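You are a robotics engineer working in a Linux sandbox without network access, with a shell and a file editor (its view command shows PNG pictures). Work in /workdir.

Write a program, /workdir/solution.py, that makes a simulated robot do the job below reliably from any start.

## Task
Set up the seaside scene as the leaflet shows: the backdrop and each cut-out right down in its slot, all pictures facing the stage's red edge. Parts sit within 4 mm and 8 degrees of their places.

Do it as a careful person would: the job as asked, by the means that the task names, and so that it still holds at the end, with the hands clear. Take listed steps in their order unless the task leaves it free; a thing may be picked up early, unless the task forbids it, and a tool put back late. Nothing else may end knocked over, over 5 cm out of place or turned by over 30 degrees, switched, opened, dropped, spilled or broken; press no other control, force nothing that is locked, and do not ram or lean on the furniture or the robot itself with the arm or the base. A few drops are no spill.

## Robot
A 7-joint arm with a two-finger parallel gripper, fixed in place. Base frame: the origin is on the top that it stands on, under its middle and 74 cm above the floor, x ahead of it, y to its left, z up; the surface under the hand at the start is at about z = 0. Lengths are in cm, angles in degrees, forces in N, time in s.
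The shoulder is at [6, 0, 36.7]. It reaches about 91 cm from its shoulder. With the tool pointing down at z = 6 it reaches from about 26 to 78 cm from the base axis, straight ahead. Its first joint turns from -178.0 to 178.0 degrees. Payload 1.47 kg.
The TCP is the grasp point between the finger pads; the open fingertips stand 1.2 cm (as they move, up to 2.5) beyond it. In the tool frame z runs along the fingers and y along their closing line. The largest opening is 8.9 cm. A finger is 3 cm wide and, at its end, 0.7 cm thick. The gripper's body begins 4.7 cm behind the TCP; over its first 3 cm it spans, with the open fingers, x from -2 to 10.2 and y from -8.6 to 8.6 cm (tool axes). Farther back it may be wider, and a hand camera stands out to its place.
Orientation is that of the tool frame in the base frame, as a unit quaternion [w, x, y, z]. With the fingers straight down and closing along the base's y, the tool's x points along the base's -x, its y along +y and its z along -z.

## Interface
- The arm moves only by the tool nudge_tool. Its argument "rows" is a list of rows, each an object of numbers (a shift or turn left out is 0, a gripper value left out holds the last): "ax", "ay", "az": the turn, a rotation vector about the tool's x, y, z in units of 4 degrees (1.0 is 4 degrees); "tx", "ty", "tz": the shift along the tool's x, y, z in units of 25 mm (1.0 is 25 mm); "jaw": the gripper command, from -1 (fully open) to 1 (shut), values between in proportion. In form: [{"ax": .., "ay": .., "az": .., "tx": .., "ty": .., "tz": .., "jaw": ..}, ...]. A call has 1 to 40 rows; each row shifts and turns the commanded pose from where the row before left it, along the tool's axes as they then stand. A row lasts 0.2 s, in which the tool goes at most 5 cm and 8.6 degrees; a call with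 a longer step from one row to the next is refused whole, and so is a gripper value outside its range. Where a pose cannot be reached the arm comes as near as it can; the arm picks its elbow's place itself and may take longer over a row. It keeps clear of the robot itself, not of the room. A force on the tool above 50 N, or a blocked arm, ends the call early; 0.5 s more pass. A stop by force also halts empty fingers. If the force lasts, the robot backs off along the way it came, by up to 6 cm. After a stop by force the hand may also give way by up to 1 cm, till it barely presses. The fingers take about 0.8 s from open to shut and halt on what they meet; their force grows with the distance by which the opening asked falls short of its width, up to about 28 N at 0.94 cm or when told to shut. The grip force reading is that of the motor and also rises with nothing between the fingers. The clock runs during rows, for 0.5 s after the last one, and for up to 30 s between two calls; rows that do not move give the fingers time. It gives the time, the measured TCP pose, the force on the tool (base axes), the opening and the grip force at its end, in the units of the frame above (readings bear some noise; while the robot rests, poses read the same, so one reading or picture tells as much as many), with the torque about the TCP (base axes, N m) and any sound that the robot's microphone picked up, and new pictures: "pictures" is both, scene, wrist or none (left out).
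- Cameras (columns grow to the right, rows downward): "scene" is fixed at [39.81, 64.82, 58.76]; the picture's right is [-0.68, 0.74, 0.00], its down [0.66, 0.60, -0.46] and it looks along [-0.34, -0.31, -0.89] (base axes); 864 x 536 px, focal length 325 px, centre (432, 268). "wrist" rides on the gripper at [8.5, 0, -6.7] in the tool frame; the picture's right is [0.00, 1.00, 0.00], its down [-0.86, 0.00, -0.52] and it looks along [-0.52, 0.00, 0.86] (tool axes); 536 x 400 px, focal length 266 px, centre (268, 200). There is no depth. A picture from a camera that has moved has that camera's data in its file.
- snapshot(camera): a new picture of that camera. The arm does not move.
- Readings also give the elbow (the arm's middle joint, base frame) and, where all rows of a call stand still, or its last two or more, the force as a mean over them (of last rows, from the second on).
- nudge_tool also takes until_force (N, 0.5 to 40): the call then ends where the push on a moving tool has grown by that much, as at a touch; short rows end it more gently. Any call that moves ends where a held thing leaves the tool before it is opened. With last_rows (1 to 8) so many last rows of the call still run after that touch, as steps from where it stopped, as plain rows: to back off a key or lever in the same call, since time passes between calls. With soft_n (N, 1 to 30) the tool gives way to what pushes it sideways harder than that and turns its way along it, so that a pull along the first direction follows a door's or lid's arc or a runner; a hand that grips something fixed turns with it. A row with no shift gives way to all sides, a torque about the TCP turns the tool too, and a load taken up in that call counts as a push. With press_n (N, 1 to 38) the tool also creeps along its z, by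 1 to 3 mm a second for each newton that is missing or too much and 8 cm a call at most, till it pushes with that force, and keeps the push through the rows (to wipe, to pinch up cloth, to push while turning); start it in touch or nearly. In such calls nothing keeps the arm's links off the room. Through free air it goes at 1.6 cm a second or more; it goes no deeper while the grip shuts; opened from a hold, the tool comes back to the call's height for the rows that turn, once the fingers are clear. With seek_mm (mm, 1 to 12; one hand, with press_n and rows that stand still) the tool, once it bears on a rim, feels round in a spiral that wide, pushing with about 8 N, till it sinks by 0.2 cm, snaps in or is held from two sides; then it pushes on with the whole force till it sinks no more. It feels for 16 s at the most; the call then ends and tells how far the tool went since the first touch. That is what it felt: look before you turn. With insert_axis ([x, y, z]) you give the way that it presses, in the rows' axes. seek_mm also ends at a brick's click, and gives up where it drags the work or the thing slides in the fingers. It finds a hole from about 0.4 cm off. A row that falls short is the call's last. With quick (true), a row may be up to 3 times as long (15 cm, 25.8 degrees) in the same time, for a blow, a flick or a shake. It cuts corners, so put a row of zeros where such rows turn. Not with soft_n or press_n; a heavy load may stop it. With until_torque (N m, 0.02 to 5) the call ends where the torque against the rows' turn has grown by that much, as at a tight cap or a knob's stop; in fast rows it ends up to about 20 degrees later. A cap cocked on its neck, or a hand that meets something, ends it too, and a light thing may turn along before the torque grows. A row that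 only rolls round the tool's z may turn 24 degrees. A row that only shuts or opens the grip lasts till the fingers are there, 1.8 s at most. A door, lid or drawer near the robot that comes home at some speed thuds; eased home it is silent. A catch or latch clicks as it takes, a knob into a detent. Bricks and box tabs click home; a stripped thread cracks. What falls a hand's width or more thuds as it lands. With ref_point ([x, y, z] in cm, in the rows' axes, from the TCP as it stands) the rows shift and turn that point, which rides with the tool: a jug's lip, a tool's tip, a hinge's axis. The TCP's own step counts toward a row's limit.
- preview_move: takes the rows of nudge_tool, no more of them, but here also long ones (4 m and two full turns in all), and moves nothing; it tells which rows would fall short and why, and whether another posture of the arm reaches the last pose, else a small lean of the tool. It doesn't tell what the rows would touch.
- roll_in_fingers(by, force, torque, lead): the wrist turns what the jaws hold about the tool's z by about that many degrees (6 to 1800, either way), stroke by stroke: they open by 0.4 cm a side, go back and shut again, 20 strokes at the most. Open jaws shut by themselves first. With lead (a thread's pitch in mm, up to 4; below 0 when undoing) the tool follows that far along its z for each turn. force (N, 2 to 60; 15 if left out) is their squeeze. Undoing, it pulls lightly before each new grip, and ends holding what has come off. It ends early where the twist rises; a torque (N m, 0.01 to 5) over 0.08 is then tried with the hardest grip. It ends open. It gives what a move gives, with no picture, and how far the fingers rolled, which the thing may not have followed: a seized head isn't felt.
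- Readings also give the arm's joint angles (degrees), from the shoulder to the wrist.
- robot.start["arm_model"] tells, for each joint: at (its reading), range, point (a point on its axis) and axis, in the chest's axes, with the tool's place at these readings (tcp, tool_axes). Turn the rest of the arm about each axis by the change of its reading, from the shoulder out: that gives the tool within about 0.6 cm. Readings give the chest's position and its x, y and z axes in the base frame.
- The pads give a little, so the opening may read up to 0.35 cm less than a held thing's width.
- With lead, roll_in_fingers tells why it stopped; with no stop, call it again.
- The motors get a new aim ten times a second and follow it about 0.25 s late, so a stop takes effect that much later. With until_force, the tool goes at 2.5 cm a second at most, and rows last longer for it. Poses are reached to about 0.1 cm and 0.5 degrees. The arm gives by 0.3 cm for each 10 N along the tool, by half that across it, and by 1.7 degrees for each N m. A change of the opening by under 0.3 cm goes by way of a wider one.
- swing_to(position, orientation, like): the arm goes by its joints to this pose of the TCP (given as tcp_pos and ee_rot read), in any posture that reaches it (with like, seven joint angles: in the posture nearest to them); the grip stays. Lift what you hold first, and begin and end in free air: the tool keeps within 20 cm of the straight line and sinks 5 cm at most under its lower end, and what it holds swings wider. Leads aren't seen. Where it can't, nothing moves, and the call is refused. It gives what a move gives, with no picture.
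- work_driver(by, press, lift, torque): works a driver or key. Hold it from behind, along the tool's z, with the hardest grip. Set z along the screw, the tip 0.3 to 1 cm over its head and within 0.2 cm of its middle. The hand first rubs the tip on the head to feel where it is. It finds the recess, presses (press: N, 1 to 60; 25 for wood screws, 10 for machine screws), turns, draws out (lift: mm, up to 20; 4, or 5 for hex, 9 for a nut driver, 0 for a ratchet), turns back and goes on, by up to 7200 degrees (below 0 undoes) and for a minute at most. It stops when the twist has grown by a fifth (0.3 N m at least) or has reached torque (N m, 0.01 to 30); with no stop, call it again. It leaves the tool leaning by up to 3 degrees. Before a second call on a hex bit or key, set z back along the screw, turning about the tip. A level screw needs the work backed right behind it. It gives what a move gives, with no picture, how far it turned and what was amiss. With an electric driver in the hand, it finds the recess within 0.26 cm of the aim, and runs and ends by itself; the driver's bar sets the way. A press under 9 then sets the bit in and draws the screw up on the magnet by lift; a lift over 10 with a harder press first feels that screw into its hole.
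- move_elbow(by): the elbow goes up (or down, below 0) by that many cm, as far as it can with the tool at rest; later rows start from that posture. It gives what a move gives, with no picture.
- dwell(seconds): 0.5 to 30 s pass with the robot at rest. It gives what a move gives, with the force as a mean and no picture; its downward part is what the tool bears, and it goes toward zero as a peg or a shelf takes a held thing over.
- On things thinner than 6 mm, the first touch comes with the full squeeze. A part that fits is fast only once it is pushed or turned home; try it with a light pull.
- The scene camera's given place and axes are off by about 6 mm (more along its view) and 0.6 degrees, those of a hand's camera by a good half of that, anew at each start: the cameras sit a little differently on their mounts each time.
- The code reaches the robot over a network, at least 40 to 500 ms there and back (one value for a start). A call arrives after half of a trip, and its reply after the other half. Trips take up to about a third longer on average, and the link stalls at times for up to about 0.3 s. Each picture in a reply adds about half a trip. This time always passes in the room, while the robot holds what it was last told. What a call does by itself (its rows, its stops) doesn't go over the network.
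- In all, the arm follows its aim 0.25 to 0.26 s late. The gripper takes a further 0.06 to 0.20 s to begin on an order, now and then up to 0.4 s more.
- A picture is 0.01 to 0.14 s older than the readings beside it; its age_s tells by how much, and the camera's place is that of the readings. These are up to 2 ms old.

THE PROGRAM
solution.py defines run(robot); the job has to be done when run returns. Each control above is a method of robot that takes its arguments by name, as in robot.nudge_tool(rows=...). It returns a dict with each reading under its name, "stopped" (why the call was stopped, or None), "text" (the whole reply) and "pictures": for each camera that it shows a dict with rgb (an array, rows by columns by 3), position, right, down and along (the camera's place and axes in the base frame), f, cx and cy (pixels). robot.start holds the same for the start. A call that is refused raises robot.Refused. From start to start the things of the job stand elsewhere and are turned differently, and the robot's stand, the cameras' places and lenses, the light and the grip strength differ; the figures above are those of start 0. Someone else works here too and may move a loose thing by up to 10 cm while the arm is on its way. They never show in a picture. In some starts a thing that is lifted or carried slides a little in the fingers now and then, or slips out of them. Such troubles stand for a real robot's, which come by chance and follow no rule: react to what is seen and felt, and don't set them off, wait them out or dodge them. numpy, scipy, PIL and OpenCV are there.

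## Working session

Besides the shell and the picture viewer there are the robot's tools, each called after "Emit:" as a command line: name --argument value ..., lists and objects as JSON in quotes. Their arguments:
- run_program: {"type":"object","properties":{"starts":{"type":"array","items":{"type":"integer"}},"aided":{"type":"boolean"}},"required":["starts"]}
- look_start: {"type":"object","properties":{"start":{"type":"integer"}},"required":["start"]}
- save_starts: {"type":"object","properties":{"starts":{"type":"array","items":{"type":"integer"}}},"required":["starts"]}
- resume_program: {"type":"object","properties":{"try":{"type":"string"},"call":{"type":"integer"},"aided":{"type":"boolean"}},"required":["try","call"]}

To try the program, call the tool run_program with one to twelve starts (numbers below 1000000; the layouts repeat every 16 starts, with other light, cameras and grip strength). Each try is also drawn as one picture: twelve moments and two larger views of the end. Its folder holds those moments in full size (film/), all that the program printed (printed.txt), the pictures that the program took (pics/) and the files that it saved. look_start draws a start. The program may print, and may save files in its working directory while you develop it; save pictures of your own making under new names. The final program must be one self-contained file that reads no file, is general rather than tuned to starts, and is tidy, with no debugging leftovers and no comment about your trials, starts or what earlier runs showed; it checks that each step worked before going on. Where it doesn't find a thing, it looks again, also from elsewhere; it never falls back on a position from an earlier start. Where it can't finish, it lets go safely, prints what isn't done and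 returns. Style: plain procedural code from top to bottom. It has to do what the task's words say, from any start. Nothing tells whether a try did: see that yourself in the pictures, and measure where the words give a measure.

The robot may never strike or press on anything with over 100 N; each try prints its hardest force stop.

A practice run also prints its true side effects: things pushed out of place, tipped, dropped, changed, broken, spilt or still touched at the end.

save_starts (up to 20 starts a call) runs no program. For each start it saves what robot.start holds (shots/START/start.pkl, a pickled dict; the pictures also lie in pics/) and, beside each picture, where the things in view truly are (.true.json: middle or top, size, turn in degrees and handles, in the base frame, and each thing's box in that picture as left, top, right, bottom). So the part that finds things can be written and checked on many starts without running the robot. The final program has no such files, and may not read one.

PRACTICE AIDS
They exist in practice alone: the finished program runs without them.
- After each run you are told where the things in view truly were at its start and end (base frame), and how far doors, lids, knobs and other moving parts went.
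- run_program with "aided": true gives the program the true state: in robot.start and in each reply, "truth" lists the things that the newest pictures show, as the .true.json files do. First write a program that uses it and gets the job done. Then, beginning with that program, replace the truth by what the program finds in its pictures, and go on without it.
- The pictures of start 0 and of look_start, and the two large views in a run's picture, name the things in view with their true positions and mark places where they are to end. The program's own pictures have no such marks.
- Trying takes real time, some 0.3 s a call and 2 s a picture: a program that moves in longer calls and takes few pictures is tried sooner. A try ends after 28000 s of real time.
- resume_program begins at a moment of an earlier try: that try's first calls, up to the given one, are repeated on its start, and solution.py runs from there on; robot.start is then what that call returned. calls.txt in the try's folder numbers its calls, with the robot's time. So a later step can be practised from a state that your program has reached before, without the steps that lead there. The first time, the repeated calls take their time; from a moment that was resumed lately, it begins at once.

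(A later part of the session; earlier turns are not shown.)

Emit:
run_program --starts '[1,2,4,5,6,7,8,9]' --aided true

```text
start 1: the program ran to its end; ended at 203 s after 112 calls; force stops 0; side effects: none; picture: runs/008_start1/film.png
truly, at the start (base frame, cm): seaside backdrop middle [39.0, 61.0, 8.5], turned -90.0 degrees; lighthouse cut-out middle [29.5, 14.0, 6.8], turned -90.0 degrees; balloon cut-out middle [27.5, 64.5, 6.7], turned -90.0 degrees; pine tree cut-out middle [27.5, 72.0, 6.4], turned -90.0 degrees; sailing boat cut-out middle [29.5, 21.6, 5.5], turned -90.0 degrees; beach hut cut-out middle [19.5, 21.5, 5.0], turned -90.0 degrees; camper van cut-out middle [18.5, 64.5, 4.1], turned -90.0 degrees; sandcastle cut-out middle [19.5, 14.0, 4.2], turned -90.0 degrees; parasol cut-out middle [18.5, 72.0, 4.7], turned -90.0 degrees; slotted stage middle [24.0, 43.0, 2.2], turned -90.0 degrees; cut-out board middle [27.5, 43.0, 2.1], turned -90.0 degrees; seaside scene leaflet middle [53.5, 8.5, 13.3], turned -90.0 degrees
truly, at the end (base frame, cm): seaside backdrop middle [32.3, 43.0, 9.1], turned -90.0 degrees; lighthouse cut-out middle [27.0, 53.5, 7.4], turned -90.0 degrees; balloon cut-out middle [27.0, 39.5, 7.3], turned -90.0 degrees; pine tree cut-out middle [27.0, 32.5, 7.0], turned -90.0 degrees; sailing boat cut-out middle [22.0, 46.5, 6.1], turned -90.0 degrees; beach hut cut-out middle [22.0, 32.5, 5.6], turned -90.0 degrees; camper van cut-out middle [17.0, 53.5, 4.7], turned -90.0 degrees; sandcastle cut-out middle [17.0, 46.5, 4.8], turned -90.0 degrees; parasol cut-out middle [17.0, 39.5, 5.3], turned -90.0 degrees; slotted stage middle [24.0, 43.0, 2.2], turned -90.0 degrees; cut-out board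 middle [27.5, 43.0, 2.1], turned -90.0 degrees
4] F [-0.1, -0.4, 0.8] gap 1.61 0.0  [] 
pull   t 168.5 [19.47, 14.03, 10.36] err [-0.03  0.03  0.06] F [-0.8, 0.2, 0.5] gap 0.61 27.2  [] | d [-0.01  0.02  0.01] yaw -90.0 tilt 0 z [4.4, 10.3]
lift   t 170.0 [19.32, 13.98, 19.31] err [-0.18 -0.02  0.01] F [0.0, 0.4, 0.2] gap 0.61 27.4  [] | d [-0.06 -0.03  0.06] yaw -90.0 tilt 0 z [13.4, 19.2]
carry  t 173.2 [17.02, 46.63, 19.31] err [0.02 0.13 0.01] F [0.1, 1.1, -0.2] gap 0.61 27.0  [] | d [-0.06  0.02  0.06] yaw -90.0 tilt 0 z [13.3, 19.2]
over   t 174.9 [16.83, 46.63, 10.03] err [-0.19  0.1  -0.01] F [-0.3, -0.1, 0.3] gap 0.61 27.0  [] | d [-0.07  0.02  0.04] yaw -90.0 tilt 0 z [4.1, 9.9]
in     t 177.4 [17.01, 46.56, 7.98] err [-0.01  0.03  0.04] F [-1.0, 0.3, 0.8] gap 0.61 27.0  [] | d [-0.05 -0.01 -0.01] yaw -90.0 tilt 0 z [2.0, 7.9]
away   t 180.8 [16.99, 46.41, 20.0] err [-0.03 -0.12  0.  ] F [0.1, 0.0, 0.4] gap 1.38 0.0  [] 
   END {'name': 'sandcastle cut-out', 'centre': [17.0, 46.5, 4.8], 'size': [5.5, 0.6, 5.9], 'yaw': -90.0, 'tilt': 0, 'foot_top_z': [1.9, 7.8]}
===== camper van cut-out
above  t 183.1 [18.44, 64.42, 18.48] err [-0.06 -0.08 -0.02] F [1.0, 0.5, 0.5] gap 1.59 0.1  [] 
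near   t 185.2 [18.26, 64.57, 10.61] err [-0.24  0.07  0.11] F [-0.9, -0.1, 0.5] gap 1.59 0.0  [] 
down   t 187.7 [18.49, 64.62, 6.76] err [-0.01  0.12  0.26] F [0.4, 0.1, 0.5] gap 1.59 0.1  [] 
pull   t 191.1 [18.36, 64.41, 9.64] err [-0.14 -0.09  0.14] F [-0.4, 0.1, -0.2] gap 0.6 27.4  [] | d [0.02 0.   0.05] yaw -90.0 tilt 0 z [4.2, 9.7]
lift   t 192.5 [18.44, 64.61, 18.73] err [-0.06  0.11  0.23] F [1.1, 0.1, -0.3] gap 0.6 27.2  [] | d [-0.06  0.    0.06] yaw -90.0 tilt 0 z [13.3, 18.9]
carry  t 194.8 [16.75, 53.35, 18.64] err [-0.25 -0.15  0.14] F [-0.1, -0.7, 0.7] gap 0.6 27.1  [] | d [ 0.03 -0.04 -0.05] yaw -90.0 tilt 0 z [13.1, 18.7]
over   t 197.0 [16.71, 53.57, 9.46] err [-0.24 -0.08  0.11] F [-0.2, 0.6, 1.6] gap 0.6 27.5  [] | d [-0.03  0.04  0.03] yaw -90.0 tilt 0 z [4.0, 9.6]
in     t 199.0 [16.77, 53.65, 8.79] err [-0.18  0.    1.54] F [0.5, 0.6, 1.3] gap 0.6 26.8 stopped in row 5: the force on the tool changed by as much a [] | d [0.01 0.06 0.  ] yaw -90.0 tilt 0 z [3.3, 8.9]
   MOVED camper van cut-out [17.0, 53.6, 6.1] -90.0 -> [17.0, 53.5, 4.7] -90.0 0 t 202.3
away   t 202.3 [16.67, 53.41, 19.86] err [-0.28 -0.24 -0.14] F [0.0, -0.3, -0.2] gap 1.39 0.0  [] 
   END {'name': 'camper van cut-out', 'centre': [17.0, 53.5, 4.7], 'size': [5.7, 0.6, 5.6], 'yaw': -90.0, 'tilt': 0, 'foot_top_z': [1.9, 7.5]}

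start 2: the program ran to its end; ended at 180 s after 112 calls; force stops 0; side effects: none; picture: runs/008_start2/film.png
truly, at the start (base frame, cm): seaside backdrop middle [39.0, 61.0, 8.5], turned -90.0 degrees; lighthouse cut-out middle [29.5, 14.0, 6.8], turned -90.0 degrees; balloon cut-out middle [27.5, 64.5, 6.7], turned -90.0 degrees; pine tree cut-out middle [27.5, 72.0, 6.4], turned -90.0 degrees; sailing boat cut-out middle [29.5, 21.6, 5.5], turned -90.0 degrees; beach hut cut-out middle [19.5, 21.5, 5.0], turned -90.0 degrees; camper van cut-out middle [18.5, 64.5, 4.1], turned -90.0 degrees; sandcastle cut-out middle [19.5, 14.0, 4.2], turned -90.0 degrees; parasol cut-out middle [18.5, 72.0, 4.7], turned -90.0 degrees; slotted stage middle [24.0, 43.0, 2.2], turned -90.0 degrees
truly, at the end (base frame, cm): seaside backdrop middle [32.3, 43.0, 9.1], turned -90.0 degrees; lighthouse cut-out middle [27.0, 53.6, 7.4], turned -90.0 degrees; balloon cut-out middle [27.0, 39.5, 7.3], turned -90.0 degrees; pine tree cut-out middle [27.0, 32.5, 7.0], turned -90.0 degrees; sailing boat cut-out middle [22.0, 46.5, 6.1], turned -90.0 degrees; beach hut cut-out middle [22.0, 32.5, 5.6], turned -90.0 degrees; camper van cut-out middle [17.0, 53.5, 4.7], turned -90.0 degrees; sandcastle cut-out middle [16.9, 46.5, 4.8], turned -90.0 degrees; parasol cut-out middle [17.0, 39.5, 5.3], turned -90.0 degrees; slotted stage middle [24.0, 43.0, 2.2], turned -90.0 degrees; cut-out board middle [27.5, 43.0, 2.1], turned -90.0 degrees
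, -0.6, 1.0] gap 1.59 0.0  [] 
pull   t 152.3 [19.38, 13.98, 10.27] err [-0.12 -0.02 -0.03] F [0.2, 0.1, 0.1] gap 0.59 27.0  [] | d [0.03 0.06 0.02] yaw -90.0 tilt 0 z [4.2, 10.1]
lift   t 153.6 [19.34, 13.86, 19.42] err [-0.16 -0.14  0.12] F [0.2, -0.1, -0.7] gap 0.59 27.2  [] | d [-0.03 -0.02  0.07] yaw -90.0 tilt 0 z [13.3, 19.2]
carry  t 156.5 [16.89, 46.51, 19.36] err [-0.11  0.01  0.06] F [-0.3, 0.0, -0.4] gap 0.59 27.1  [] | d [0.02 0.03 0.03] yaw -90.0 tilt 0 z [13.3, 19.2]
over   t 157.8 [16.83, 46.38, 10.08] err [-0.16 -0.03  0.01] F [0.3, 0.2, -0.1] gap 0.59 27.6  [] | d [0.08 0.06 0.01] yaw -90.0 tilt 0 z [4.0, 9.8]
in     t 159.8 [16.92, 46.53, 9.12] err [-0.07  0.12  1.15] F [0.7, -1.3, 1.0] gap 0.59 27.6 stopped in row 6: the force on the tool changed by as much a [] | d [-0.01  0.01  0.07] yaw -90.0 tilt 0 z [3.0, 8.9]
   MOVED sandcastle cut-out [16.9, 46.6, 6.0] -90.0 -> [16.9, 46.5, 4.8] -90.0 0 t 160.8
away   t 162.1 [16.74, 46.6, 19.92] err [-0.25  0.19 -0.08] F [0.2, 0.3, -0.5] gap 1.41 0.1  [] 
   END {'name': 'sandcastle cut-out', 'centre': [16.9, 46.5, 4.8], 'size': [5.5, 0.6, 5.9], 'yaw': -90.0, 'tilt': 0, 'foot_top_z': [1.9, 7.8]}
===== camper van cut-out
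above  t 164.0 [18.32, 64.67, 18.39] err [-0.18  0.17 -0.11] F [-0.1, 0.3, -0.1] gap 1.62 0.0  [] 
near   t 165.1 [18.4, 64.73, 10.63] err [-0.1   0.23  0.13] F [1.1, 0.1, -0.4] gap 1.62 0.0  [] 
down   t 167.3 [18.32, 64.5, 6.57] err [-0.18  0.    0.07] F [0.1, -0.3, 0.0] gap 1.62 0.1  [] 
pull   t 170.3 [18.41, 64.48, 9.62] err [-0.09 -0.02  0.12] F [-0.6, 0.3, -0.3] gap 0.62 26.9  [] | d [-0.01  0.01 -0.04] yaw -90.0 tilt 0 z [4.3, 9.9]
lift   t 171.7 [18.41, 64.52, 18.48] err [-0.09  0.02 -0.02] F [-0.7, -0.3, -1.0] gap 0.62 27.3  [] | d [-0.01 -0.03  0.  ] yaw -90.0 tilt 0 z [13.2, 18.8]
carry  t 173.1 [16.88, 53.5, 18.49] err [-0.12  0.   -0.01] F [-0.6, -0.3, 0.6] gap 0.62 27.5  [] | d [ 0.02 -0.01 -0.01] yaw -90.0 tilt 0 z [13.2, 18.8]
over   t 174.5 [16.98, 53.59, 9.24] err [ 0.    0.09 -0.07] F [0.5, -0.4, -0.2] gap 0.62 26.9  [] | d [ 0.02 -0.    0.04] yaw -90.0 tilt 0 z [4.0, 9.5]
in     t 176.8 [16.92, 53.55, 7.28] err [-0.06  0.05  0.07] F [2.4, -0.9, 0.7] gap 0.62 27.3  [] | d [-0.02 -0.06  0.  ] yaw -90.0 tilt 0 z [2.0, 7.6]
away   t 179.4 [16.67, 53.49, 20.15] err [-0.31 -0.01  0.15] F [-0.6, 0.1, -1.2] gap 1.36 0.1  [] 
   END {'name': 'camper van cut-out', 'centre': [17.0, 53.5, 4.7], 'size': [5.7, 0.6, 5.6], 'yaw': -90.0, 'tilt': 0, 'foot_top_z': [1.9, 7.5]}

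start 4: the program ran to its end; ended at 175 s after 112 calls; force stops 0; side effects: none; picture: runs/008_start4/film.png
truly, at the start (base frame, cm): seaside backdrop middle [39.0, 61.0, 8.5], turned -90.0 degrees; lighthouse cut-out middle [29.5, 14.0, 6.8], turned -90.0 degrees; balloon cut-out middle [27.5, 64.5, 6.7], turned -90.0 degrees; pine tree cut-out middle [27.5, 72.0, 6.4], turned -90.0 degrees; sailing boat cut-out middle [29.5, 21.6, 5.5], turned -90.0 degrees; beach hut cut-out middle [19.5, 21.5, 5.0], turned -90.0 degrees; camper van cut-out middle [18.5, 64.5, 4.1], turned -90.0 degrees; sandcastle cut-out middle [19.5, 14.0, 4.2], turned -90.0 degrees; parasol cut-out middle [18.5, 72.0, 4.7], turned -90.0 degrees; seaside scene leaflet middle [54.5, 3.3, 13.3], turned -91.0 degrees; slotted stage middle [24.0, 43.0, 2.2], turned -90.0 degrees; cut-out board middle [27.5, 43.0, 2.1], turned -90.0 degrees
truly, at the end (base frame, cm): seaside backdrop middle [32.3, 43.1, 9.1], turned -90.0 degrees; lighthouse cut-out middle [27.0, 53.5, 7.4], turned -90.0 degrees; balloon cut-out middle [27.0, 39.5, 7.3], turned -90.0 degrees; pine tree cut-out middle [27.0, 32.5, 7.0], turned -90.0 degrees; sailing boat cut-out middle [22.0, 46.6, 6.1], turned -90.0 degrees; beach hut cut-out middle [22.0, 32.5, 5.6], turned -90.0 degrees; camper van cut-out middle [17.0, 53.6, 4.7], turned -90.0 degrees; sandcastle cut-out middle [16.9, 46.6, 4.8], turned -90.0 degrees; parasol cut-out middle [17.0, 39.6, 5.3], turned -90.0 degrees; slotted stage middle [24.0, 43.0, 2.2], turned -90.0 degrees; cut-out board middle [27.5, 43.0, 2.1], turned -90.0 degrees
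38.3 [19.28, 14.11, 11.39] err [-0.22  0.11  0.09] F [0.7, -0.2, -0.6] gap 1.59 0.1  [] 
down   t 140.6 [19.46, 14.12, 7.37] err [-0.04  0.12  0.07] F [-0.5, -0.2, 0.0] gap 1.59 0.1  [] 
pull   t 143.4 [19.49, 14.12, 10.41] err [-0.01  0.12  0.11] F [-0.1, -0.1, -0.1] gap 0.6 27.8  [] | d [-0.04  0.    0.06] yaw -90.0 tilt 0 z [4.3, 10.2]
lift   t 144.7 [19.48, 13.91, 19.16] err [-0.02 -0.09 -0.14] F [-0.3, 0.2, 0.3] gap 0.6 27.7  [] | d [-0.03  0.01  0.01] yaw -90.0 tilt 0 z [13.1, 19.0]
carry  t 148.2 [16.91, 46.52, 19.41] err [-0.09  0.02  0.11] F [0.3, 0.0, 0.5] gap 0.6 27.3  [] | d [-0.06 -0.    0.06] yaw -90.0 tilt 0 z [13.3, 19.2]
over   t 150.2 [16.98, 46.73, 10.29] err [-0.03  0.11  0.25] F [-0.4, -0.8, -0.4] gap 0.6 27.5  [] | d [-0.03 -0.01  0.08] yaw -90.0 tilt 0 z [4.2, 10.1]
in     t 152.9 [16.96, 46.7, 7.96] err [-0.05  0.08  0.02] F [0.6, -0.5, 0.8] gap 0.6 27.5  [] | d [-0.01  0.02  0.01] yaw -90.0 tilt 0 z [1.9, 7.8]
away   t 155.9 [16.87, 46.79, 20.0] err [-0.14  0.17  0.  ] F [0.4, 0.3, 0.1] gap 1.43 0.2  [] 
   END {'name': 'sandcastle cut-out', 'centre': [17.0, 46.6, 4.8], 'size': [5.5, 0.6, 5.9], 'yaw': -90.0, 'tilt': 0, 'foot_top_z': [1.9, 7.8]}
===== camper van cut-out
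above  t 157.7 [18.54, 64.67, 18.55] err [0.04 0.17 0.05] F [-0.5, 0.3, 0.2] gap 1.59 0.1  [] 
near   t 158.9 [18.37, 64.65, 10.52] err [-0.13  0.15  0.02] F [-0.3, 0.2, -1.1] gap 1.59 0.0  [] 
down   t 161.1 [18.46, 64.72, 6.44] err [-0.04  0.22 -0.06] F [0.4, -0.4, -0.7] gap 1.59 0.1  [] 
pull   t 164.0 [18.32, 64.6, 9.49] err [-0.18  0.1  -0.01] F [0.0, 0.1, 0.5] gap 0.61 27.2  [] | d [-0.05  0.02 -0.04] yaw -90.0 tilt 0 z [4.3, 9.9]
lift   t 165.4 [18.5, 64.53, 18.48] err [ 0.    0.03 -0.02] F [-0.3, 0.1, 0.1] gap 0.61 27.1  [] | d [-0.03 -0.01 -0.03] yaw -90.0 tilt 0 z [13.3, 18.9]
carry  t 167.4 [17.03, 53.67, 18.51] err [0.03 0.17 0.01] F [0.5, 0.8, 0.4] gap 0.61 27.1  [] | d [-0.06  0.05 -0.06] yaw -90.0 tilt 0 z [13.3, 18.9]
over   t 168.8 [16.89, 53.87, 9.32] err [-0.14  0.2  -0.04] F [-0.1, 0.6, -0.7] gap 0.61 27.6  [] | d [-0.02  0.05  0.03] yaw -90.0 tilt 0 z [4.2, 9.8]
in     t 170.8 [16.95, 53.75, 7.26] err [-0.08  0.08  0.  ] F [0.1, 0.5, 0.1] gap 0.61 27.0  [] | d [-0.08  0.07 -0.01] yaw -90.0 tilt 0 z [2.1, 7.7]
away   t 174.7 [16.76, 53.65, 19.99] err [-0.27 -0.02 -0.01] F [0.5, -0.3, 0.7] gap 1.38 0.1  [] 
   END {'name': 'camper van cut-out', 'centre': [17.0, 53.6, 4.7], 'size': [5.7, 0.6, 5.6], 'yaw': -90.0, 'tilt': 0, 'foot_top_z': [1.9, 7.5]}

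start 5: the program ran to its end; ended at 150 s after 106 calls; force stops 0; side effects: none; picture: runs/008_start5/film.png
truly, at the start (base frame, cm): seaside backdrop middle [44.0, 56.0, 8.5], turned -90.0 degrees; lighthouse cut-out middle [34.5, 9.0, 6.8], turned -90.0 degrees; balloon cut-out middle [32.5, 59.5, 6.7], turned -90.0 degrees; pine tree cut-out middle [32.5, 67.0, 6.4], turned -90.0 degrees; sailing boat cut-out middle [34.5, 16.6, 5.5], turned -90.0 degrees; beach hut cut-out middle [24.5, 16.5, 5.0], turned -90.0 degrees; camper van cut-out middle [23.5, 59.5, 4.1], turned -90.0 degrees; sandcastle cut-out middle [24.5, 9.0, 4.2], turned -90.0 degrees; parasol cut-out middle [23.5, 67.0, 4.7], turned -90.0 degrees; slotted stage middle [29.0, 38.0, 2.2], turned -90.0 degrees; cut-out board middle [32.5, 38.0, 2.1], turned -90.0 degrees; seaside scene leaflet middle [58.5, 2.3, 13.3], turned -90.0 degrees
truly, at the end (base frame, cm): seaside backdrop middle [37.3, 38.1, 9.1], turned -90.0 degrees; lighthouse cut-out middle [32.0, 48.6, 7.4], turned -90.0 degrees; balloon cut-out middle [31.8, 34.5, 7.3], turned -90.0 degrees; pine tree cut-out middle [32.0, 27.5, 7.0], turned -90.0 degrees; sailing boat cut-out middle [27.0, 41.6, 6.1], turned -90.0 degrees; beach hut cut-out middle [27.0, 27.6, 5.6], turned -90.0 degrees; camper van cut-out middle [23.5, 59.5, 4.1], turned -90.0 degrees; sandcastle cut-out middle [22.0, 41.6, 4.8], turned -90.0 degrees; parasol cut-out middle [22.0, 34.5, 5.3], turned -90.0 degrees; slotted stage middle [29.0, 38.0, 2.2], turned -90.0 degrees; cut-out board middle [32.5, 38.0, 2.1], turned -90.0 degrees
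  [] | d [-0.04  0.01  0.08] yaw -90.0 tilt 0 z [4.3, 11.2]
lift   t 119.8 [23.48, 66.86, 19.82] err [-0.02 -0.14  0.32] F [0.0, -0.4, -0.3] gap 0.62 27.2  [] | d [-0.    0.06  0.08] yaw -90.0 tilt 0 z [13.4, 20.3]
carry  t 122.9 [21.86, 34.42, 19.71] err [-0.14 -0.08  0.21] F [-0.2, -0.2, -1.0] gap 0.62 27.1  [] | d [ 0.02 -0.    0.09] yaw -90.0 tilt 0 z [13.3, 20.2]
over   t 124.1 [21.83, 34.5, 10.47] err [-0.13 -0.02  0.26] F [0.9, -0.4, -0.4] gap 0.62 27.2  [] | d [-0.05  0.02  0.03] yaw -90.0 tilt 0 z [4.1, 10.9]
in     t 125.9 [21.95, 34.63, 9.48] err [-0.01  0.11  1.37] F [0.0, -0.7, 0.2] gap 0.62 27.3 stopped in row 6: the force on the tool changed by as much a [] | d [-0.07 -0.01  0.02] yaw -90.0 tilt 0 z [3.1, 10.0]
   MOVED parasol cut-out [21.9, 34.6, 6.5] -90.0 -> [22.0, 34.5, 5.3] -90.0 0 t 127.4
away   t 128.6 [21.93, 34.64, 20.23] err [-0.03  0.12  0.23] F [-0.3, -0.6, -0.2] gap 1.41 0.1  [] 
   END {'name': 'parasol cut-out', 'centre': [22.0, 34.5, 5.3], 'size': [5.7, 0.6, 6.9], 'yaw': -90.0, 'tilt': 0, 'foot_top_z': [1.9, 8.8]}
===== sandcastle cut-out
above  t 130.7 [24.27, 9.4, 19.07] err [-0.23  0.4  -0.23] F [-0.3, 0.0, 0.3] gap 1.58 0.1  [] 
near   t 132.9 [24.13, 9.15, 11.19] err [-0.37  0.15 -0.11] F [-0.3, -0.2, -0.7] gap 1.58 0.0  [] 
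down   t 135.1 [24.4, 9.17, 7.17] err [-0.1   0.17 -0.13] F [0.2, -0.1, -0.7] gap 1.58 0.0  [] 
pull   t 137.9 [24.36, 9.09, 10.31] err [-0.14  0.09  0.01] F [0.0, 0.1, 0.0] gap 0.6 27.2  [] | d [ 0.04 -0.01 -0.03] yaw -90.0 tilt 0 z [4.4, 10.3]
lift   t 139.8 [24.5, 8.97, 19.32] err [ 0.   -0.03  0.02] F [-0.6, 0.2, -0.3] gap 0.6 27.5  [] | d [ 0.    0.01 -0.04] yaw -90.0 tilt 0 z [13.4, 19.3]
carry  t 143.0 [21.72, 41.54, 19.35] err [-0.28  0.04  0.05] F [-0.4, -0.6, 0.2] gap 0.6 27.4  [] | d [-0.02 -0.06 -0.07] yaw -90.0 tilt 0 z [13.5, 19.4]
over   t 144.2 [21.7, 41.66, 10.15] err [-0.32 -0.08 -0.02] F [-0.3, 0.0, -0.3] gap 0.6 27.6  [] | d [ 0.   -0.08 -0.07] yaw -90.0 tilt 0 z [4.3, 10.2]
in     t 146.2 [21.91, 41.67, 8.1] err [-0.11 -0.07  0.03] F [3.4, -0.3, 1.1] gap 0.6 27.3  [] | d [-0.01  0.01 -0.02] yaw -90.0 tilt 0 z [2.2, 8.1]
   MOVED sandcastle cut-out [21.9, 41.5, 5.2] -90.0 -> [22.0, 41.6, 4.8] -90.0 0 t 147.2
away   t 149.1 [21.72, 41.63, 20.13] err [-0.3  -0.11  0.13] F [0.7, -0.1, -1.2] gap 1.43 0.0  [] 
   END {'name': 'sandcastle cut-out', 'centre': [22.0, 41.6, 4.8], 'size': [5.5, 0.6, 5.9], 'yaw': -90.0, 'tilt': 0, 'foot_top_z': [1.9, 7.8]}
===== camper van cut-out
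no reach

start 6: the program ran to its end; ended at 186 s after 110 calls; force stops 0; side effects: none; picture: runs/008_start6/film.png
truly, at the start (base frame, cm): seaside backdrop middle [39.0, 61.0, 8.5], turned -90.0 degrees; lighthouse cut-out middle [29.5, 14.0, 6.8], turned -90.0 degrees; balloon cut-out middle [27.5, 64.5, 6.7], turned -90.0 degrees; pine tree cut-out middle [27.5, 72.0, 6.4], turned -90.0 degrees; sailing boat cut-out middle [29.5, 21.6, 5.5], turned -90.0 degrees; beach hut cut-out middle [19.5, 21.5, 5.0], turned -90.0 degrees; camper van cut-out middle [18.5, 64.5, 4.1], turned -90.0 degrees; sandcastle cut-out middle [19.5, 14.0, 4.2], turned -90.0 degrees; parasol cut-out middle [18.5, 72.0, 4.7], turned -90.0 degrees; cut-out board middle [27.5, 43.0, 2.1], turned -90.0 degrees; slotted stage middle [24.0, 43.0, 2.2], turned -90.0 degrees; seaside scene leaflet middle [54.4, 8.2, 13.3], turned -89.0 degrees
truly, at the end (base frame, cm): seaside backdrop middle [32.2, 43.0, 9.1], turned -90.0 degrees; lighthouse cut-out middle [27.0, 53.5, 7.4], turned -90.0 degrees; balloon cut-out middle [27.0, 39.5, 7.3], turned -90.0 degrees; pine tree cut-out middle [27.0, 32.5, 7.0], turned -90.0 degrees; sailing boat cut-out middle [22.0, 46.5, 6.1], turned -90.0 degrees; camper van cut-out middle [18.5, 64.5, 4.1], turned -90.0 degrees; sandcastle cut-out middle [17.0, 46.5, 4.8], turned -90.0 degrees; parasol cut-out middle [17.0, 39.5, 5.3], turned -90.0 degrees; slotted stage middle [24.0, 43.0, 2.2], turned -90.0 degrees; cut-out board middle [27.5, 43.0, 2.1], turned -90.0 degrees
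-0.04 -0.03] F [-0.5, 0.2, -0.4] gap 1.58 0.1  [] 
pull   t 159.8 [19.6, 13.98, 10.27] err [ 0.1  -0.02 -0.03] F [1.4, -0.4, -0.4] gap 0.58 27.1  [] | d [ 0.   -0.03  0.09] yaw -90.0 tilt 0 z [4.3, 10.2]
lift   t 161.3 [19.5, 13.95, 19.15] err [ 0.   -0.05 -0.15] F [0.8, 0.1, 0.6] gap 0.58 27.9  [] | d [0.   0.   0.11] yaw -90.0 tilt 0 z [13.2, 19.1]
carry  t 164.4 [16.87, 46.47, 19.26] err [-0.13 -0.03 -0.04] F [0.4, 0.0, -0.6] gap 0.58 27.8  [] | d [-0.07 -0.02  0.1 ] yaw -90.0 tilt 0 z [13.3, 19.2]
over   t 166.0 [17.03, 46.46, 9.87] err [-0.04 -0.01 -0.13] F [-0.1, -0.2, -0.1] gap 0.58 27.6  [] | d [-0.03 -0.01 -0.51] yaw -90.0 tilt 0 z [3.3, 9.2] SLID
in     t 168.4 [17.07, 46.44, 8.45] err [ 0.   -0.03  0.55] F [0.3, 0.3, 0.7] gap 0.58 27.4 stopped in row 7: the force on the tool changed by as much a [] | d [-0.07  0.01 -0.59] yaw -90.0 tilt 1 z [1.9, 7.8] SLID
away   t 171.3 [17.11, 46.34, 20.05] err [ 0.04 -0.13  0.05] F [-0.9, -0.8, 0.1] gap 1.41 0.0  [] 
   END {'name': 'sandcastle cut-out', 'centre': [17.0, 46.5, 4.8], 'size': [5.5, 0.6, 5.9], 'yaw': -90.0, 'tilt': 0, 'foot_top_z': [1.9, 7.8]}
===== camper van cut-out
above  t 173.6 [18.85, 64.39, 18.57] err [ 0.35 -0.11  0.07] F [-0.4, -0.3, -0.1] gap 1.59 0.1  [] 
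near   t 174.8 [18.67, 64.37, 10.72] err [ 0.17 -0.13  0.22] F [-0.5, 0.4, 0.4] gap 1.59 0.1  [] 
down   t 177.3 [18.55, 64.36, 6.53] err [ 0.05 -0.14  0.03] F [0.7, -0.6, -0.2] gap 1.59 0.1  [] 
pull   t 180.6 [18.6, 64.54, 9.56] err [0.1  0.04 0.06] F [0.1, 0.3, 0.2] gap 0.01 15.3  [] | d [-0.08 -0.13 -3.01] yaw -90.0 tilt 1 z [1.3, 6.9] SLID
lift   t 181.7 [18.55, 64.63, 9.77] err [ 0.05  0.13 -8.73] F [-0.4, 0.7, 0.1] gap 0.01 22.8 stopped in row 1: the held thing left the tool; the commande [] | d [-0.03 -0.22 -3.22] yaw -90.0 tilt 0 z [1.3, 6.9] SLID
carry  t 183.4 [17.05, 53.55, 18.24] err [ 0.05  0.05 -0.26] F [-0.4, 0.1, 0.1] gap 0.01 22.8  [] | d [  1.47  10.86 -11.69] yaw -90.0 tilt 0 z [1.3, 6.9] SLID
LOST clock: 183.4
tcp_pos: [17.05, 53.55, 18.24]
ee_rot: [0.0, 0.707, 0.708, 0.001]
contact_force: [-0.4, 0.1, 0.1]
wrist_torque: [-0.01, -0.01, 0.02]
finger_gap: 0.01
grasp_force: 22.8
joint angles: [114.0, 31.2, -39.9, 108.2, 25.7, 49.7, -28.9]
elbow: [1.63, 18.48, 59.87]
joints allow a turn about the tool's z of: [200.0, -160.0]
chest position: [0.01, 0.01, 36.7]
chest axes: [[1.0, 0.0, 0.0], [0.0, 1.0, 0.0], [0.0, 0.0, 1.0]]
       t 185.4 [17.03, 53.52, 18.21] err [ 0.03  0.02 -0.29] F [0.3, 0.4, 0.3] gap 1.62 0.0  []

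start 7: the program ran to its end; ended at 168 s after 106 calls; force stops 0; side effects: none; picture: runs/008_start7/film.png
truly, at the start (base frame, cm): seaside backdrop middle [44.0, 56.0, 8.5], turned -90.0 degrees; lighthouse cut-out middle [34.5, 9.0, 6.8], turned -90.0 degrees; balloon cut-out middle [32.5, 59.5, 6.7], turned -90.0 degrees; pine tree cut-out middle [32.5, 67.0, 6.4], turned -90.0 degrees; sailing boat cut-out middle [34.5, 16.6, 5.5], turned -90.0 degrees; beach hut cut-out middle [24.5, 16.5, 5.0], turned -90.0 degrees; camper van cut-out middle [23.5, 59.5, 4.1], turned -90.0 degrees; sandcastle cut-out middle [24.5, 9.0, 4.2], turned -90.0 degrees; parasol cut-out middle [23.5, 67.0, 4.7], turned -90.0 degrees; slotted stage middle [29.0, 38.0, 2.2], turned -90.0 degrees; cut-out board middle [32.5, 38.0, 2.1], turned -90.0 degrees
truly, at the end (base frame, cm): seaside backdrop middle [37.3, 38.1, 9.1], turned -90.0 degrees; lighthouse cut-out middle [32.0, 48.5, 7.4], turned -90.0 degrees; balloon cut-out middle [32.0, 34.6, 7.3], turned -90.0 degrees; pine tree cut-out middle [32.0, 27.6, 7.0], turned -90.0 degrees; sailing boat cut-out middle [27.0, 41.5, 6.1], turned -90.0 degrees; beach hut cut-out middle [27.0, 27.5, 5.6], turned -90.0 degrees; sandcastle cut-out middle [22.0, 41.5, 4.8], turned -90.0 degrees; parasol cut-out middle [22.0, 34.6, 5.3], turned -90.0 degrees; slotted stage middle [29.0, 38.0, 2.2], turned -90.0 degrees; cut-out board middle [32.5, 38.0, 2.1], turned -90.0 degrees
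rr [-0.06  0.11 -0.05] F [-0.4, 0.8, -1.0] gap 1.6 0.0  [] 
down   t 132.3 [23.44, 67.03, 7.53] err [-0.06  0.03  0.03] F [-0.1, 0.2, 0.7] gap 1.6 0.0  [] 
pull   t 135.4 [23.4, 67.08, 10.58] err [-0.1   0.08  0.08] F [0.7, 0.2, 0.0] gap 0.59 24.6  [] | d [0.03 0.04 0.05] yaw -90.0 tilt 0 z [4.4, 11.2]
lift   t 136.8 [23.52, 67.02, 19.55] err [0.02 0.02 0.05] F [0.1, 0.5, -0.7] gap 0.59 24.7  [] | d [0.01 0.   0.08] yaw -90.0 tilt 0 z [13.3, 20.2]
carry  t 139.4 [21.83, 34.53, 19.59] err [-0.17  0.03  0.09] F [-0.1, 0.3, 0.6] gap 0.59 24.5  [] | d [ 0.   -0.01  0.04] yaw -90.0 tilt 0 z [13.4, 20.2]
over   t 140.8 [21.88, 34.59, 10.39] err [-0.15  0.06  0.13] F [-0.6, -0.2, -0.8] gap 0.59 24.2  [] | d [0.05 0.03 0.04] yaw -90.0 tilt 0 z [4.1, 11.0]
in     t 142.9 [22.0, 34.59, 8.2] err [-0.03  0.06  0.04] F [-0.2, -0.9, 0.0] gap 0.59 24.2  [] | d [0.03 0.03 0.03] yaw -90.0 tilt 0 z [2.0, 8.9]
away   t 145.6 [21.94, 34.51, 19.95] err [-0.09 -0.02 -0.05] F [0.9, -0.3, 0.8] gap 1.39 0.1  [] 
   END {'name': 'parasol cut-out', 'centre': [22.0, 34.6, 5.3], 'size': [5.7, 0.6, 6.9], 'yaw': -90.0, 'tilt': 0, 'foot_top_z': [1.9, 8.8]}
===== sandcastle cut-out
above  t 148.0 [24.39, 9.07, 19.31] err [-0.11  0.07  0.01] F [-0.3, -0.2, -0.1] gap 1.55 0.0  [] 
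near   t 150.2 [24.52, 9.05, 11.32] err [0.02 0.05 0.02] F [-0.8, -0.7, 0.2] gap 1.55 0.1  [] 
down   t 152.6 [24.41, 9.06, 7.38] err [-0.09  0.06  0.08] F [-0.4, -0.6, 0.2] gap 1.55 0.0  [] 
pull   t 155.7 [24.39, 9.1, 10.39] err [-0.11  0.1   0.09] F [-0.2, -0.3, 0.8] gap 0.62 24.4  [] | d [ 0.05 -0.04 -0.02] yaw -90.0 tilt 0 z [4.3, 10.2]
lift   t 157.1 [24.28, 9.17, 19.42] err [-0.22  0.17  0.12] F [0.1, 0.9, -0.6] gap 0.62 24.1  [] | d [ 0.06 -0.01  0.05] yaw -90.0 tilt 0 z [13.3, 19.2]
carry  t 159.7 [21.83, 41.49, 19.37] err [-0.17 -0.01  0.07] F [0.4, -0.3, -1.1] gap 0.62 24.8  [] | d [ 0.01 -0.03 -0.  ] yaw -90.0 tilt 0 z [13.3, 19.2]
over   t 161.1 [21.95, 41.62, 10.18] err [-0.08  0.03  0.08] F [0.1, -0.3, 0.2] gap 0.62 24.2  [] | d [ 0.09 -0.06 -0.01] yaw -90.0 tilt 0 z [4.1, 10.0]
in     t 163.2 [21.97, 41.61, 8.02] err [-0.06  0.02  0.02] F [0.4, -0.2, -0.9] gap 0.62 24.3  [] | d [ 0.07 -0.05  0.05] yaw -90.0 tilt 0 z [1.9, 7.8]
away   t 165.8 [21.81, 41.63, 20.04] err [-0.22  0.04  0.04] F [-0.1, -0.5, -0.2] gap 1.4 0.2  [] 
   END {'name': 'sandcastle cut-out', 'centre': [22.0, 41.5, 4.8], 'size': [5.5, 0.6, 5.9], 'yaw': -90.0, 'tilt': 0, 'foot_top_z': [1.9, 7.8]}
===== camper van cut-out
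no reach

start 8: the program ran to its end; ended at 161 s after 112 calls; force stops 0; side effects: none; picture: runs/008_start8/film.png
truly, at the start (base frame, cm): seaside backdrop middle [39.0, 61.0, 8.5], turned -90.0 degrees; lighthouse cut-out middle [29.5, 14.0, 6.8], turned -90.0 degrees; balloon cut-out middle [27.5, 64.5, 6.7], turned -90.0 degrees; pine tree cut-out middle [27.5, 72.0, 6.4], turned -90.0 degrees; sailing boat cut-out middle [29.5, 21.6, 5.5], turned -90.0 degrees; beach hut cut-out middle [19.5, 21.5, 5.0], turned -90.0 degrees; camper van cut-out middle [18.5, 64.5, 4.1], turned -90.0 degrees; sandcastle cut-out middle [19.5, 14.0, 4.2], turned -90.0 degrees; parasol cut-out middle [18.5, 72.0, 4.7], turned -90.0 degrees; slotted stage middle [24.0, 43.0, 2.2], turned -90.0 degrees; cut-out board middle [27.5, 43.0, 2.1], turned -90.0 degrees
truly, at the end (base frame, cm): seaside backdrop middle [32.3, 43.0, 9.1], turned -90.0 degrees; lighthouse cut-out middle [27.0, 53.5, 7.4], turned -90.0 degrees; balloon cut-out middle [27.0, 39.5, 7.3], turned -90.0 degrees; pine tree cut-out middle [27.0, 32.5, 7.0], turned -90.0 degrees; sailing boat cut-out middle [22.0, 46.5, 6.1], turned -90.0 degrees; beach hut cut-out middle [22.0, 32.5, 5.6], turned -90.0 degrees; camper van cut-out middle [17.0, 53.4, 4.7], turned -90.0 degrees; sandcastle cut-out middle [17.0, 46.5, 4.8], turned -90.0 degrees; parasol cut-out middle [17.0, 39.5, 5.3], turned -90.0 degrees; slotted stage middle [24.0, 43.0, 2.2], turned -90.0 degrees; cut-out board middle [27.5, 43.0, 2.1], turned -90.0 degrees
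wn   t 133.5 [19.5, 13.95, 7.36] err [ 0.   -0.05  0.06] F [0.4, 1.0, 0.4] gap 1.6 0.0  [] 
pull   t 136.2 [19.47, 13.98, 10.35] err [-0.03 -0.02  0.05] F [-0.4, 0.1, 0.0] gap 0.62 26.9  [] | d [ 0.03 -0.03  0.01] yaw -90.0 tilt 0 z [4.3, 10.2]
lift   t 137.3 [19.54, 13.96, 19.32] err [ 0.04 -0.04  0.02] F [-0.6, 0.0, -0.2] gap 0.62 27.2  [] | d [-0.04 -0.01 -0.06] yaw -90.0 tilt 0 z [13.3, 19.2]
carry  t 140.0 [16.95, 46.54, 19.42] err [-0.05  0.04  0.12] F [0.1, -0.1, -0.4] gap 0.62 27.6  [] | d [ 0.05  0.01 -0.06] yaw -90.0 tilt 0 z [13.4, 19.3]
over   t 141.1 [16.81, 46.5, 10.23] err [-0.14  0.06  0.07] F [0.3, 0.8, 0.6] gap 0.62 26.8  [] | d [-0.01  0.05  0.03] yaw -90.0 tilt 0 z [4.2, 10.1]
in     t 143.1 [16.93, 46.39, 8.15] err [-0.02 -0.05  0.09] F [2.0, 0.3, -0.2] gap 0.62 27.0  [] | d [-0.03 -0.04  0.01] yaw -90.0 tilt 0 z [2.1, 8.0]
   MOVED sandcastle cut-out [16.9, 46.4, 5.1] -90.0 -> [17.0, 46.5, 4.8] -90.0 0 t 144.1
away   t 145.2 [16.86, 46.39, 20.09] err [-0.09 -0.05  0.09] F [0.7, -0.8, -0.1] gap 1.41 0.0  [] 
   END {'name': 'sandcastle cut-out', 'centre': [17.0, 46.5, 4.8], 'size': [5.5, 0.6, 5.9], 'yaw': -90.0, 'tilt': 0, 'foot_top_z': [1.9, 7.8]}
===== camper van cut-out
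above  t 147.0 [18.36, 64.3, 18.56] err [-0.14 -0.2   0.06] F [0.5, -0.6, -0.3] gap 1.59 0.1  [] 
near   t 148.1 [18.49, 64.26, 10.54] err [-0.01 -0.24  0.04] F [-0.8, 0.6, 0.1] gap 1.59 0.1  [] 
down   t 150.2 [18.47, 64.34, 6.56] err [-0.03 -0.16  0.06] F [0.6, -0.1, 0.8] gap 1.59 0.1  [] 
pull   t 153.0 [18.42, 64.4, 9.62] err [-0.08 -0.1   0.12] F [-0.4, 0.5, 0.9] gap 0.58 26.9  [] | d [-0.05  0.04 -0.05] yaw -90.0 tilt 0 z [4.4, 9.9]
lift   t 154.3 [18.47, 64.52, 18.53] err [-0.03  0.02  0.03] F [-0.2, 0.2, 1.5] gap 0.58 27.0  [] | d [0.   0.02 0.04] yaw -90.0 tilt 0 z [13.3, 18.9]
carry  t 155.4 [16.84, 53.45, 18.59] err [-0.16 -0.05  0.09] F [-0.2, 1.0, -1.3] gap 0.58 27.4  [] | d [-0.07 -0.01 -0.02] yaw -90.0 tilt 0 z [13.3, 18.9]
over   t 156.6 [17.07, 53.45, 9.38] err [0.03 0.1  0.06] F [0.4, 0.8, 0.6] gap 0.58 26.8  [] | d [ 0.   -0.01 -0.01] yaw -90.0 tilt 0 z [4.1, 9.7]
in     t 158.6 [16.99, 53.31, 7.27] err [-0.05 -0.04  0.05] F [0.4, -0.6, 0.1] gap 0.58 26.6  [] | d [-0.02  0.03  0.  ] yaw -90.0 tilt 0 z [2.0, 7.6]
away   t 161.4 [17.08, 53.2, 20.06] err [ 0.04 -0.15  0.06] F [0.5, 0.0, -0.3] gap 1.41 0.1  [] 
   END {'name': 'camper van cut-out', 'centre': [17.0, 53.4, 4.7], 'size': [5.7, 0.6, 5.6], 'yaw': -90.0, 'tilt': 0, 'foot_top_z': [1.9, 7.5]}

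start 9: the program ran to its end; ended at 203 s after 112 calls; force stops 0; side effects: none; picture: runs/008_start9/film.png
truly, at the start (base frame, cm): seaside backdrop middle [39.0, 61.0, 8.5], turned -90.0 degrees; lighthouse cut-out middle [29.5, 14.0, 6.8], turned -90.0 degrees; balloon cut-out middle [27.5, 64.5, 6.7], turned -90.0 degrees; pine tree cut-out middle [27.5, 72.0, 6.4], turned -90.0 degrees; sailing boat cut-out middle [29.5, 21.6, 5.5], turned -90.0 degrees; beach hut cut-out middle [19.5, 21.5, 5.0], turned -90.0 degrees; camper van cut-out middle [18.5, 64.5, 4.1], turned -90.0 degrees; sandcastle cut-out middle [19.5, 14.0, 4.2], turned -90.0 degrees; parasol cut-out middle [18.5, 72.0, 4.7], turned -90.0 degrees; slotted stage middle [24.0, 43.0, 2.2], turned -90.0 degrees; cut-out board middle [27.5, 43.0, 2.1], turned -90.0 degrees
truly, at the end (base frame, cm): seaside backdrop middle [32.3, 43.1, 9.1], turned -90.0 degrees; lighthouse cut-out middle [27.0, 53.5, 7.4], turned -90.0 degrees; balloon cut-out middle [27.0, 39.6, 7.3], turned -90.0 degrees; pine tree cut-out middle [27.0, 32.5, 7.0], turned -90.0 degrees; sailing boat cut-out middle [22.0, 46.6, 6.1], turned -90.0 degrees; beach hut cut-out middle [22.0, 32.5, 5.6], turned -90.0 degrees; camper van cut-out middle [17.0, 53.4, 4.7], turned -90.0 degrees; sandcastle cut-out middle [17.0, 46.5, 4.8], turned -90.0 degrees; parasol cut-out middle [17.0, 38.7, 6.1], turned -91.0 degrees; slotted stage middle [24.0, 43.0, 2.2], turned -90.0 degrees; cut-out board middle [27.5, 43.0, 2.1], turned -90.0 degrees
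01  0.01  0.11] F [0.1, 0.2, -0.1] gap 1.6 0.1  [] 
pull   t 168.3 [19.53, 14.0, 10.34] err [0.03 0.   0.04] F [-0.9, 0.2, -0.7] gap 0.61 27.7  [] | d [-0.05  0.01  0.08] yaw -90.0 tilt 0 z [4.2, 10.1]
lift   t 169.9 [19.33, 14.03, 19.5] err [-0.17  0.03  0.2 ] F [0.0, 0.7, -0.2] gap 0.61 27.0  [] | d [-0.05 -0.02  0.02] yaw -90.0 tilt 0 z [13.4, 19.3]
carry  t 173.2 [17.12, 46.68, 19.46] err [0.12 0.18 0.16] F [0.1, 0.6, -0.1] gap 0.61 27.8  [] | d [-0.04  0.03  0.06] yaw -90.0 tilt 0 z [13.3, 19.2]
over   t 174.6 [17.14, 46.58, 10.3] err [0.12 0.1  0.26] F [0.3, -0.7, -0.7] gap 0.61 27.5  [] | d [0.04 0.03 0.02] yaw -90.0 tilt 0 z [4.2, 10.1]
in     t 177.0 [16.98, 46.47, 8.02] err [-0.04 -0.01  0.08] F [1.0, 0.8, -0.3] gap 0.61 27.3  [] | d [0.   0.04 0.  ] yaw -90.0 tilt 0 z [1.9, 7.8]
away   t 180.4 [16.93, 46.41, 20.26] err [-0.09 -0.07  0.26] F [-0.5, 0.0, -1.2] gap 1.4 0.0  [] 
   END {'name': 'sandcastle cut-out', 'centre': [17.0, 46.5, 4.8], 'size': [5.5, 0.6, 5.9], 'yaw': -90.0, 'tilt': 0, 'foot_top_z': [1.9, 7.8]}
===== camper van cut-out
above  t 183.4 [18.56, 64.59, 18.7] err [0.06 0.09 0.2 ] F [0.0, 1.0, -0.3] gap 1.56 0.1  [] 
near   t 184.9 [18.69, 64.71, 10.59] err [0.19 0.21 0.09] F [-0.1, 0.5, -0.4] gap 1.56 0.1  [] 
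down   t 188.1 [18.65, 64.46, 6.53] err [ 0.15 -0.04  0.03] F [-0.9, -0.7, 0.1] gap 1.56 0.1  [] 
pull   t 191.4 [18.52, 64.47, 9.52] err [ 0.02 -0.03  0.02] F [0.3, 0.0, 0.3] gap 0.64 27.0  [] | d [-0.04  0.03  0.03] yaw -90.0 tilt 0 z [4.3, 9.9]
lift   t 193.1 [18.86, 64.21, 18.71] err [ 0.36 -0.29  0.21] F [-0.5, -0.3, 0.8] gap 0.64 27.5  [] | d [-0.08 -0.01  0.04] yaw -90.0 tilt 0 z [13.5, 19.1]
carry  t 195.3 [17.25, 53.57, 18.8] err [0.25 0.07 0.3 ] F [-0.7, -1.0, 0.4] gap 0.64 27.1  [] | d [ 0.03  0.03 -0.05] yaw -90.0 tilt 0 z [13.5, 19.1]
over   t 197.0 [17.05, 53.43, 9.61] err [ 0.1  -0.04  0.26] F [1.0, -0.1, 1.1] gap 0.64 27.7  [] | d [-0.07 -0.03  0.04] yaw -90.0 tilt 0 z [4.4, 10.0]
in     t 199.2 [17.05, 53.59, 8.37] err [0.1  0.12 1.12] F [0.0, -0.8, 1.0] gap 0.64 27.5 stopped in row 7: the force on the tool changed by as much a [] | d [ 0.03  0.01 -0.02] yaw -90.0 tilt 0 z [3.1, 8.7]
   MOVED camper van cut-out [17.1, 53.6, 5.9] -90.0 -> [17.0, 53.4, 4.7] -90.0 0 t 201.3
away   t 203.0 [16.86, 53.49, 20.0] err [-0.09  0.02  0.  ] F [-0.1, -0.7, 0.8] gap 1.4 0.1  [] 
   END {'name': 'camper van cut-out', 'centre': [17.0, 53.4, 4.7], 'size': [5.7, 0.6, 5.6], 'yaw': -90.0, 'tilt': 0, 'foot_top_z': [1.9, 7.5]}
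```

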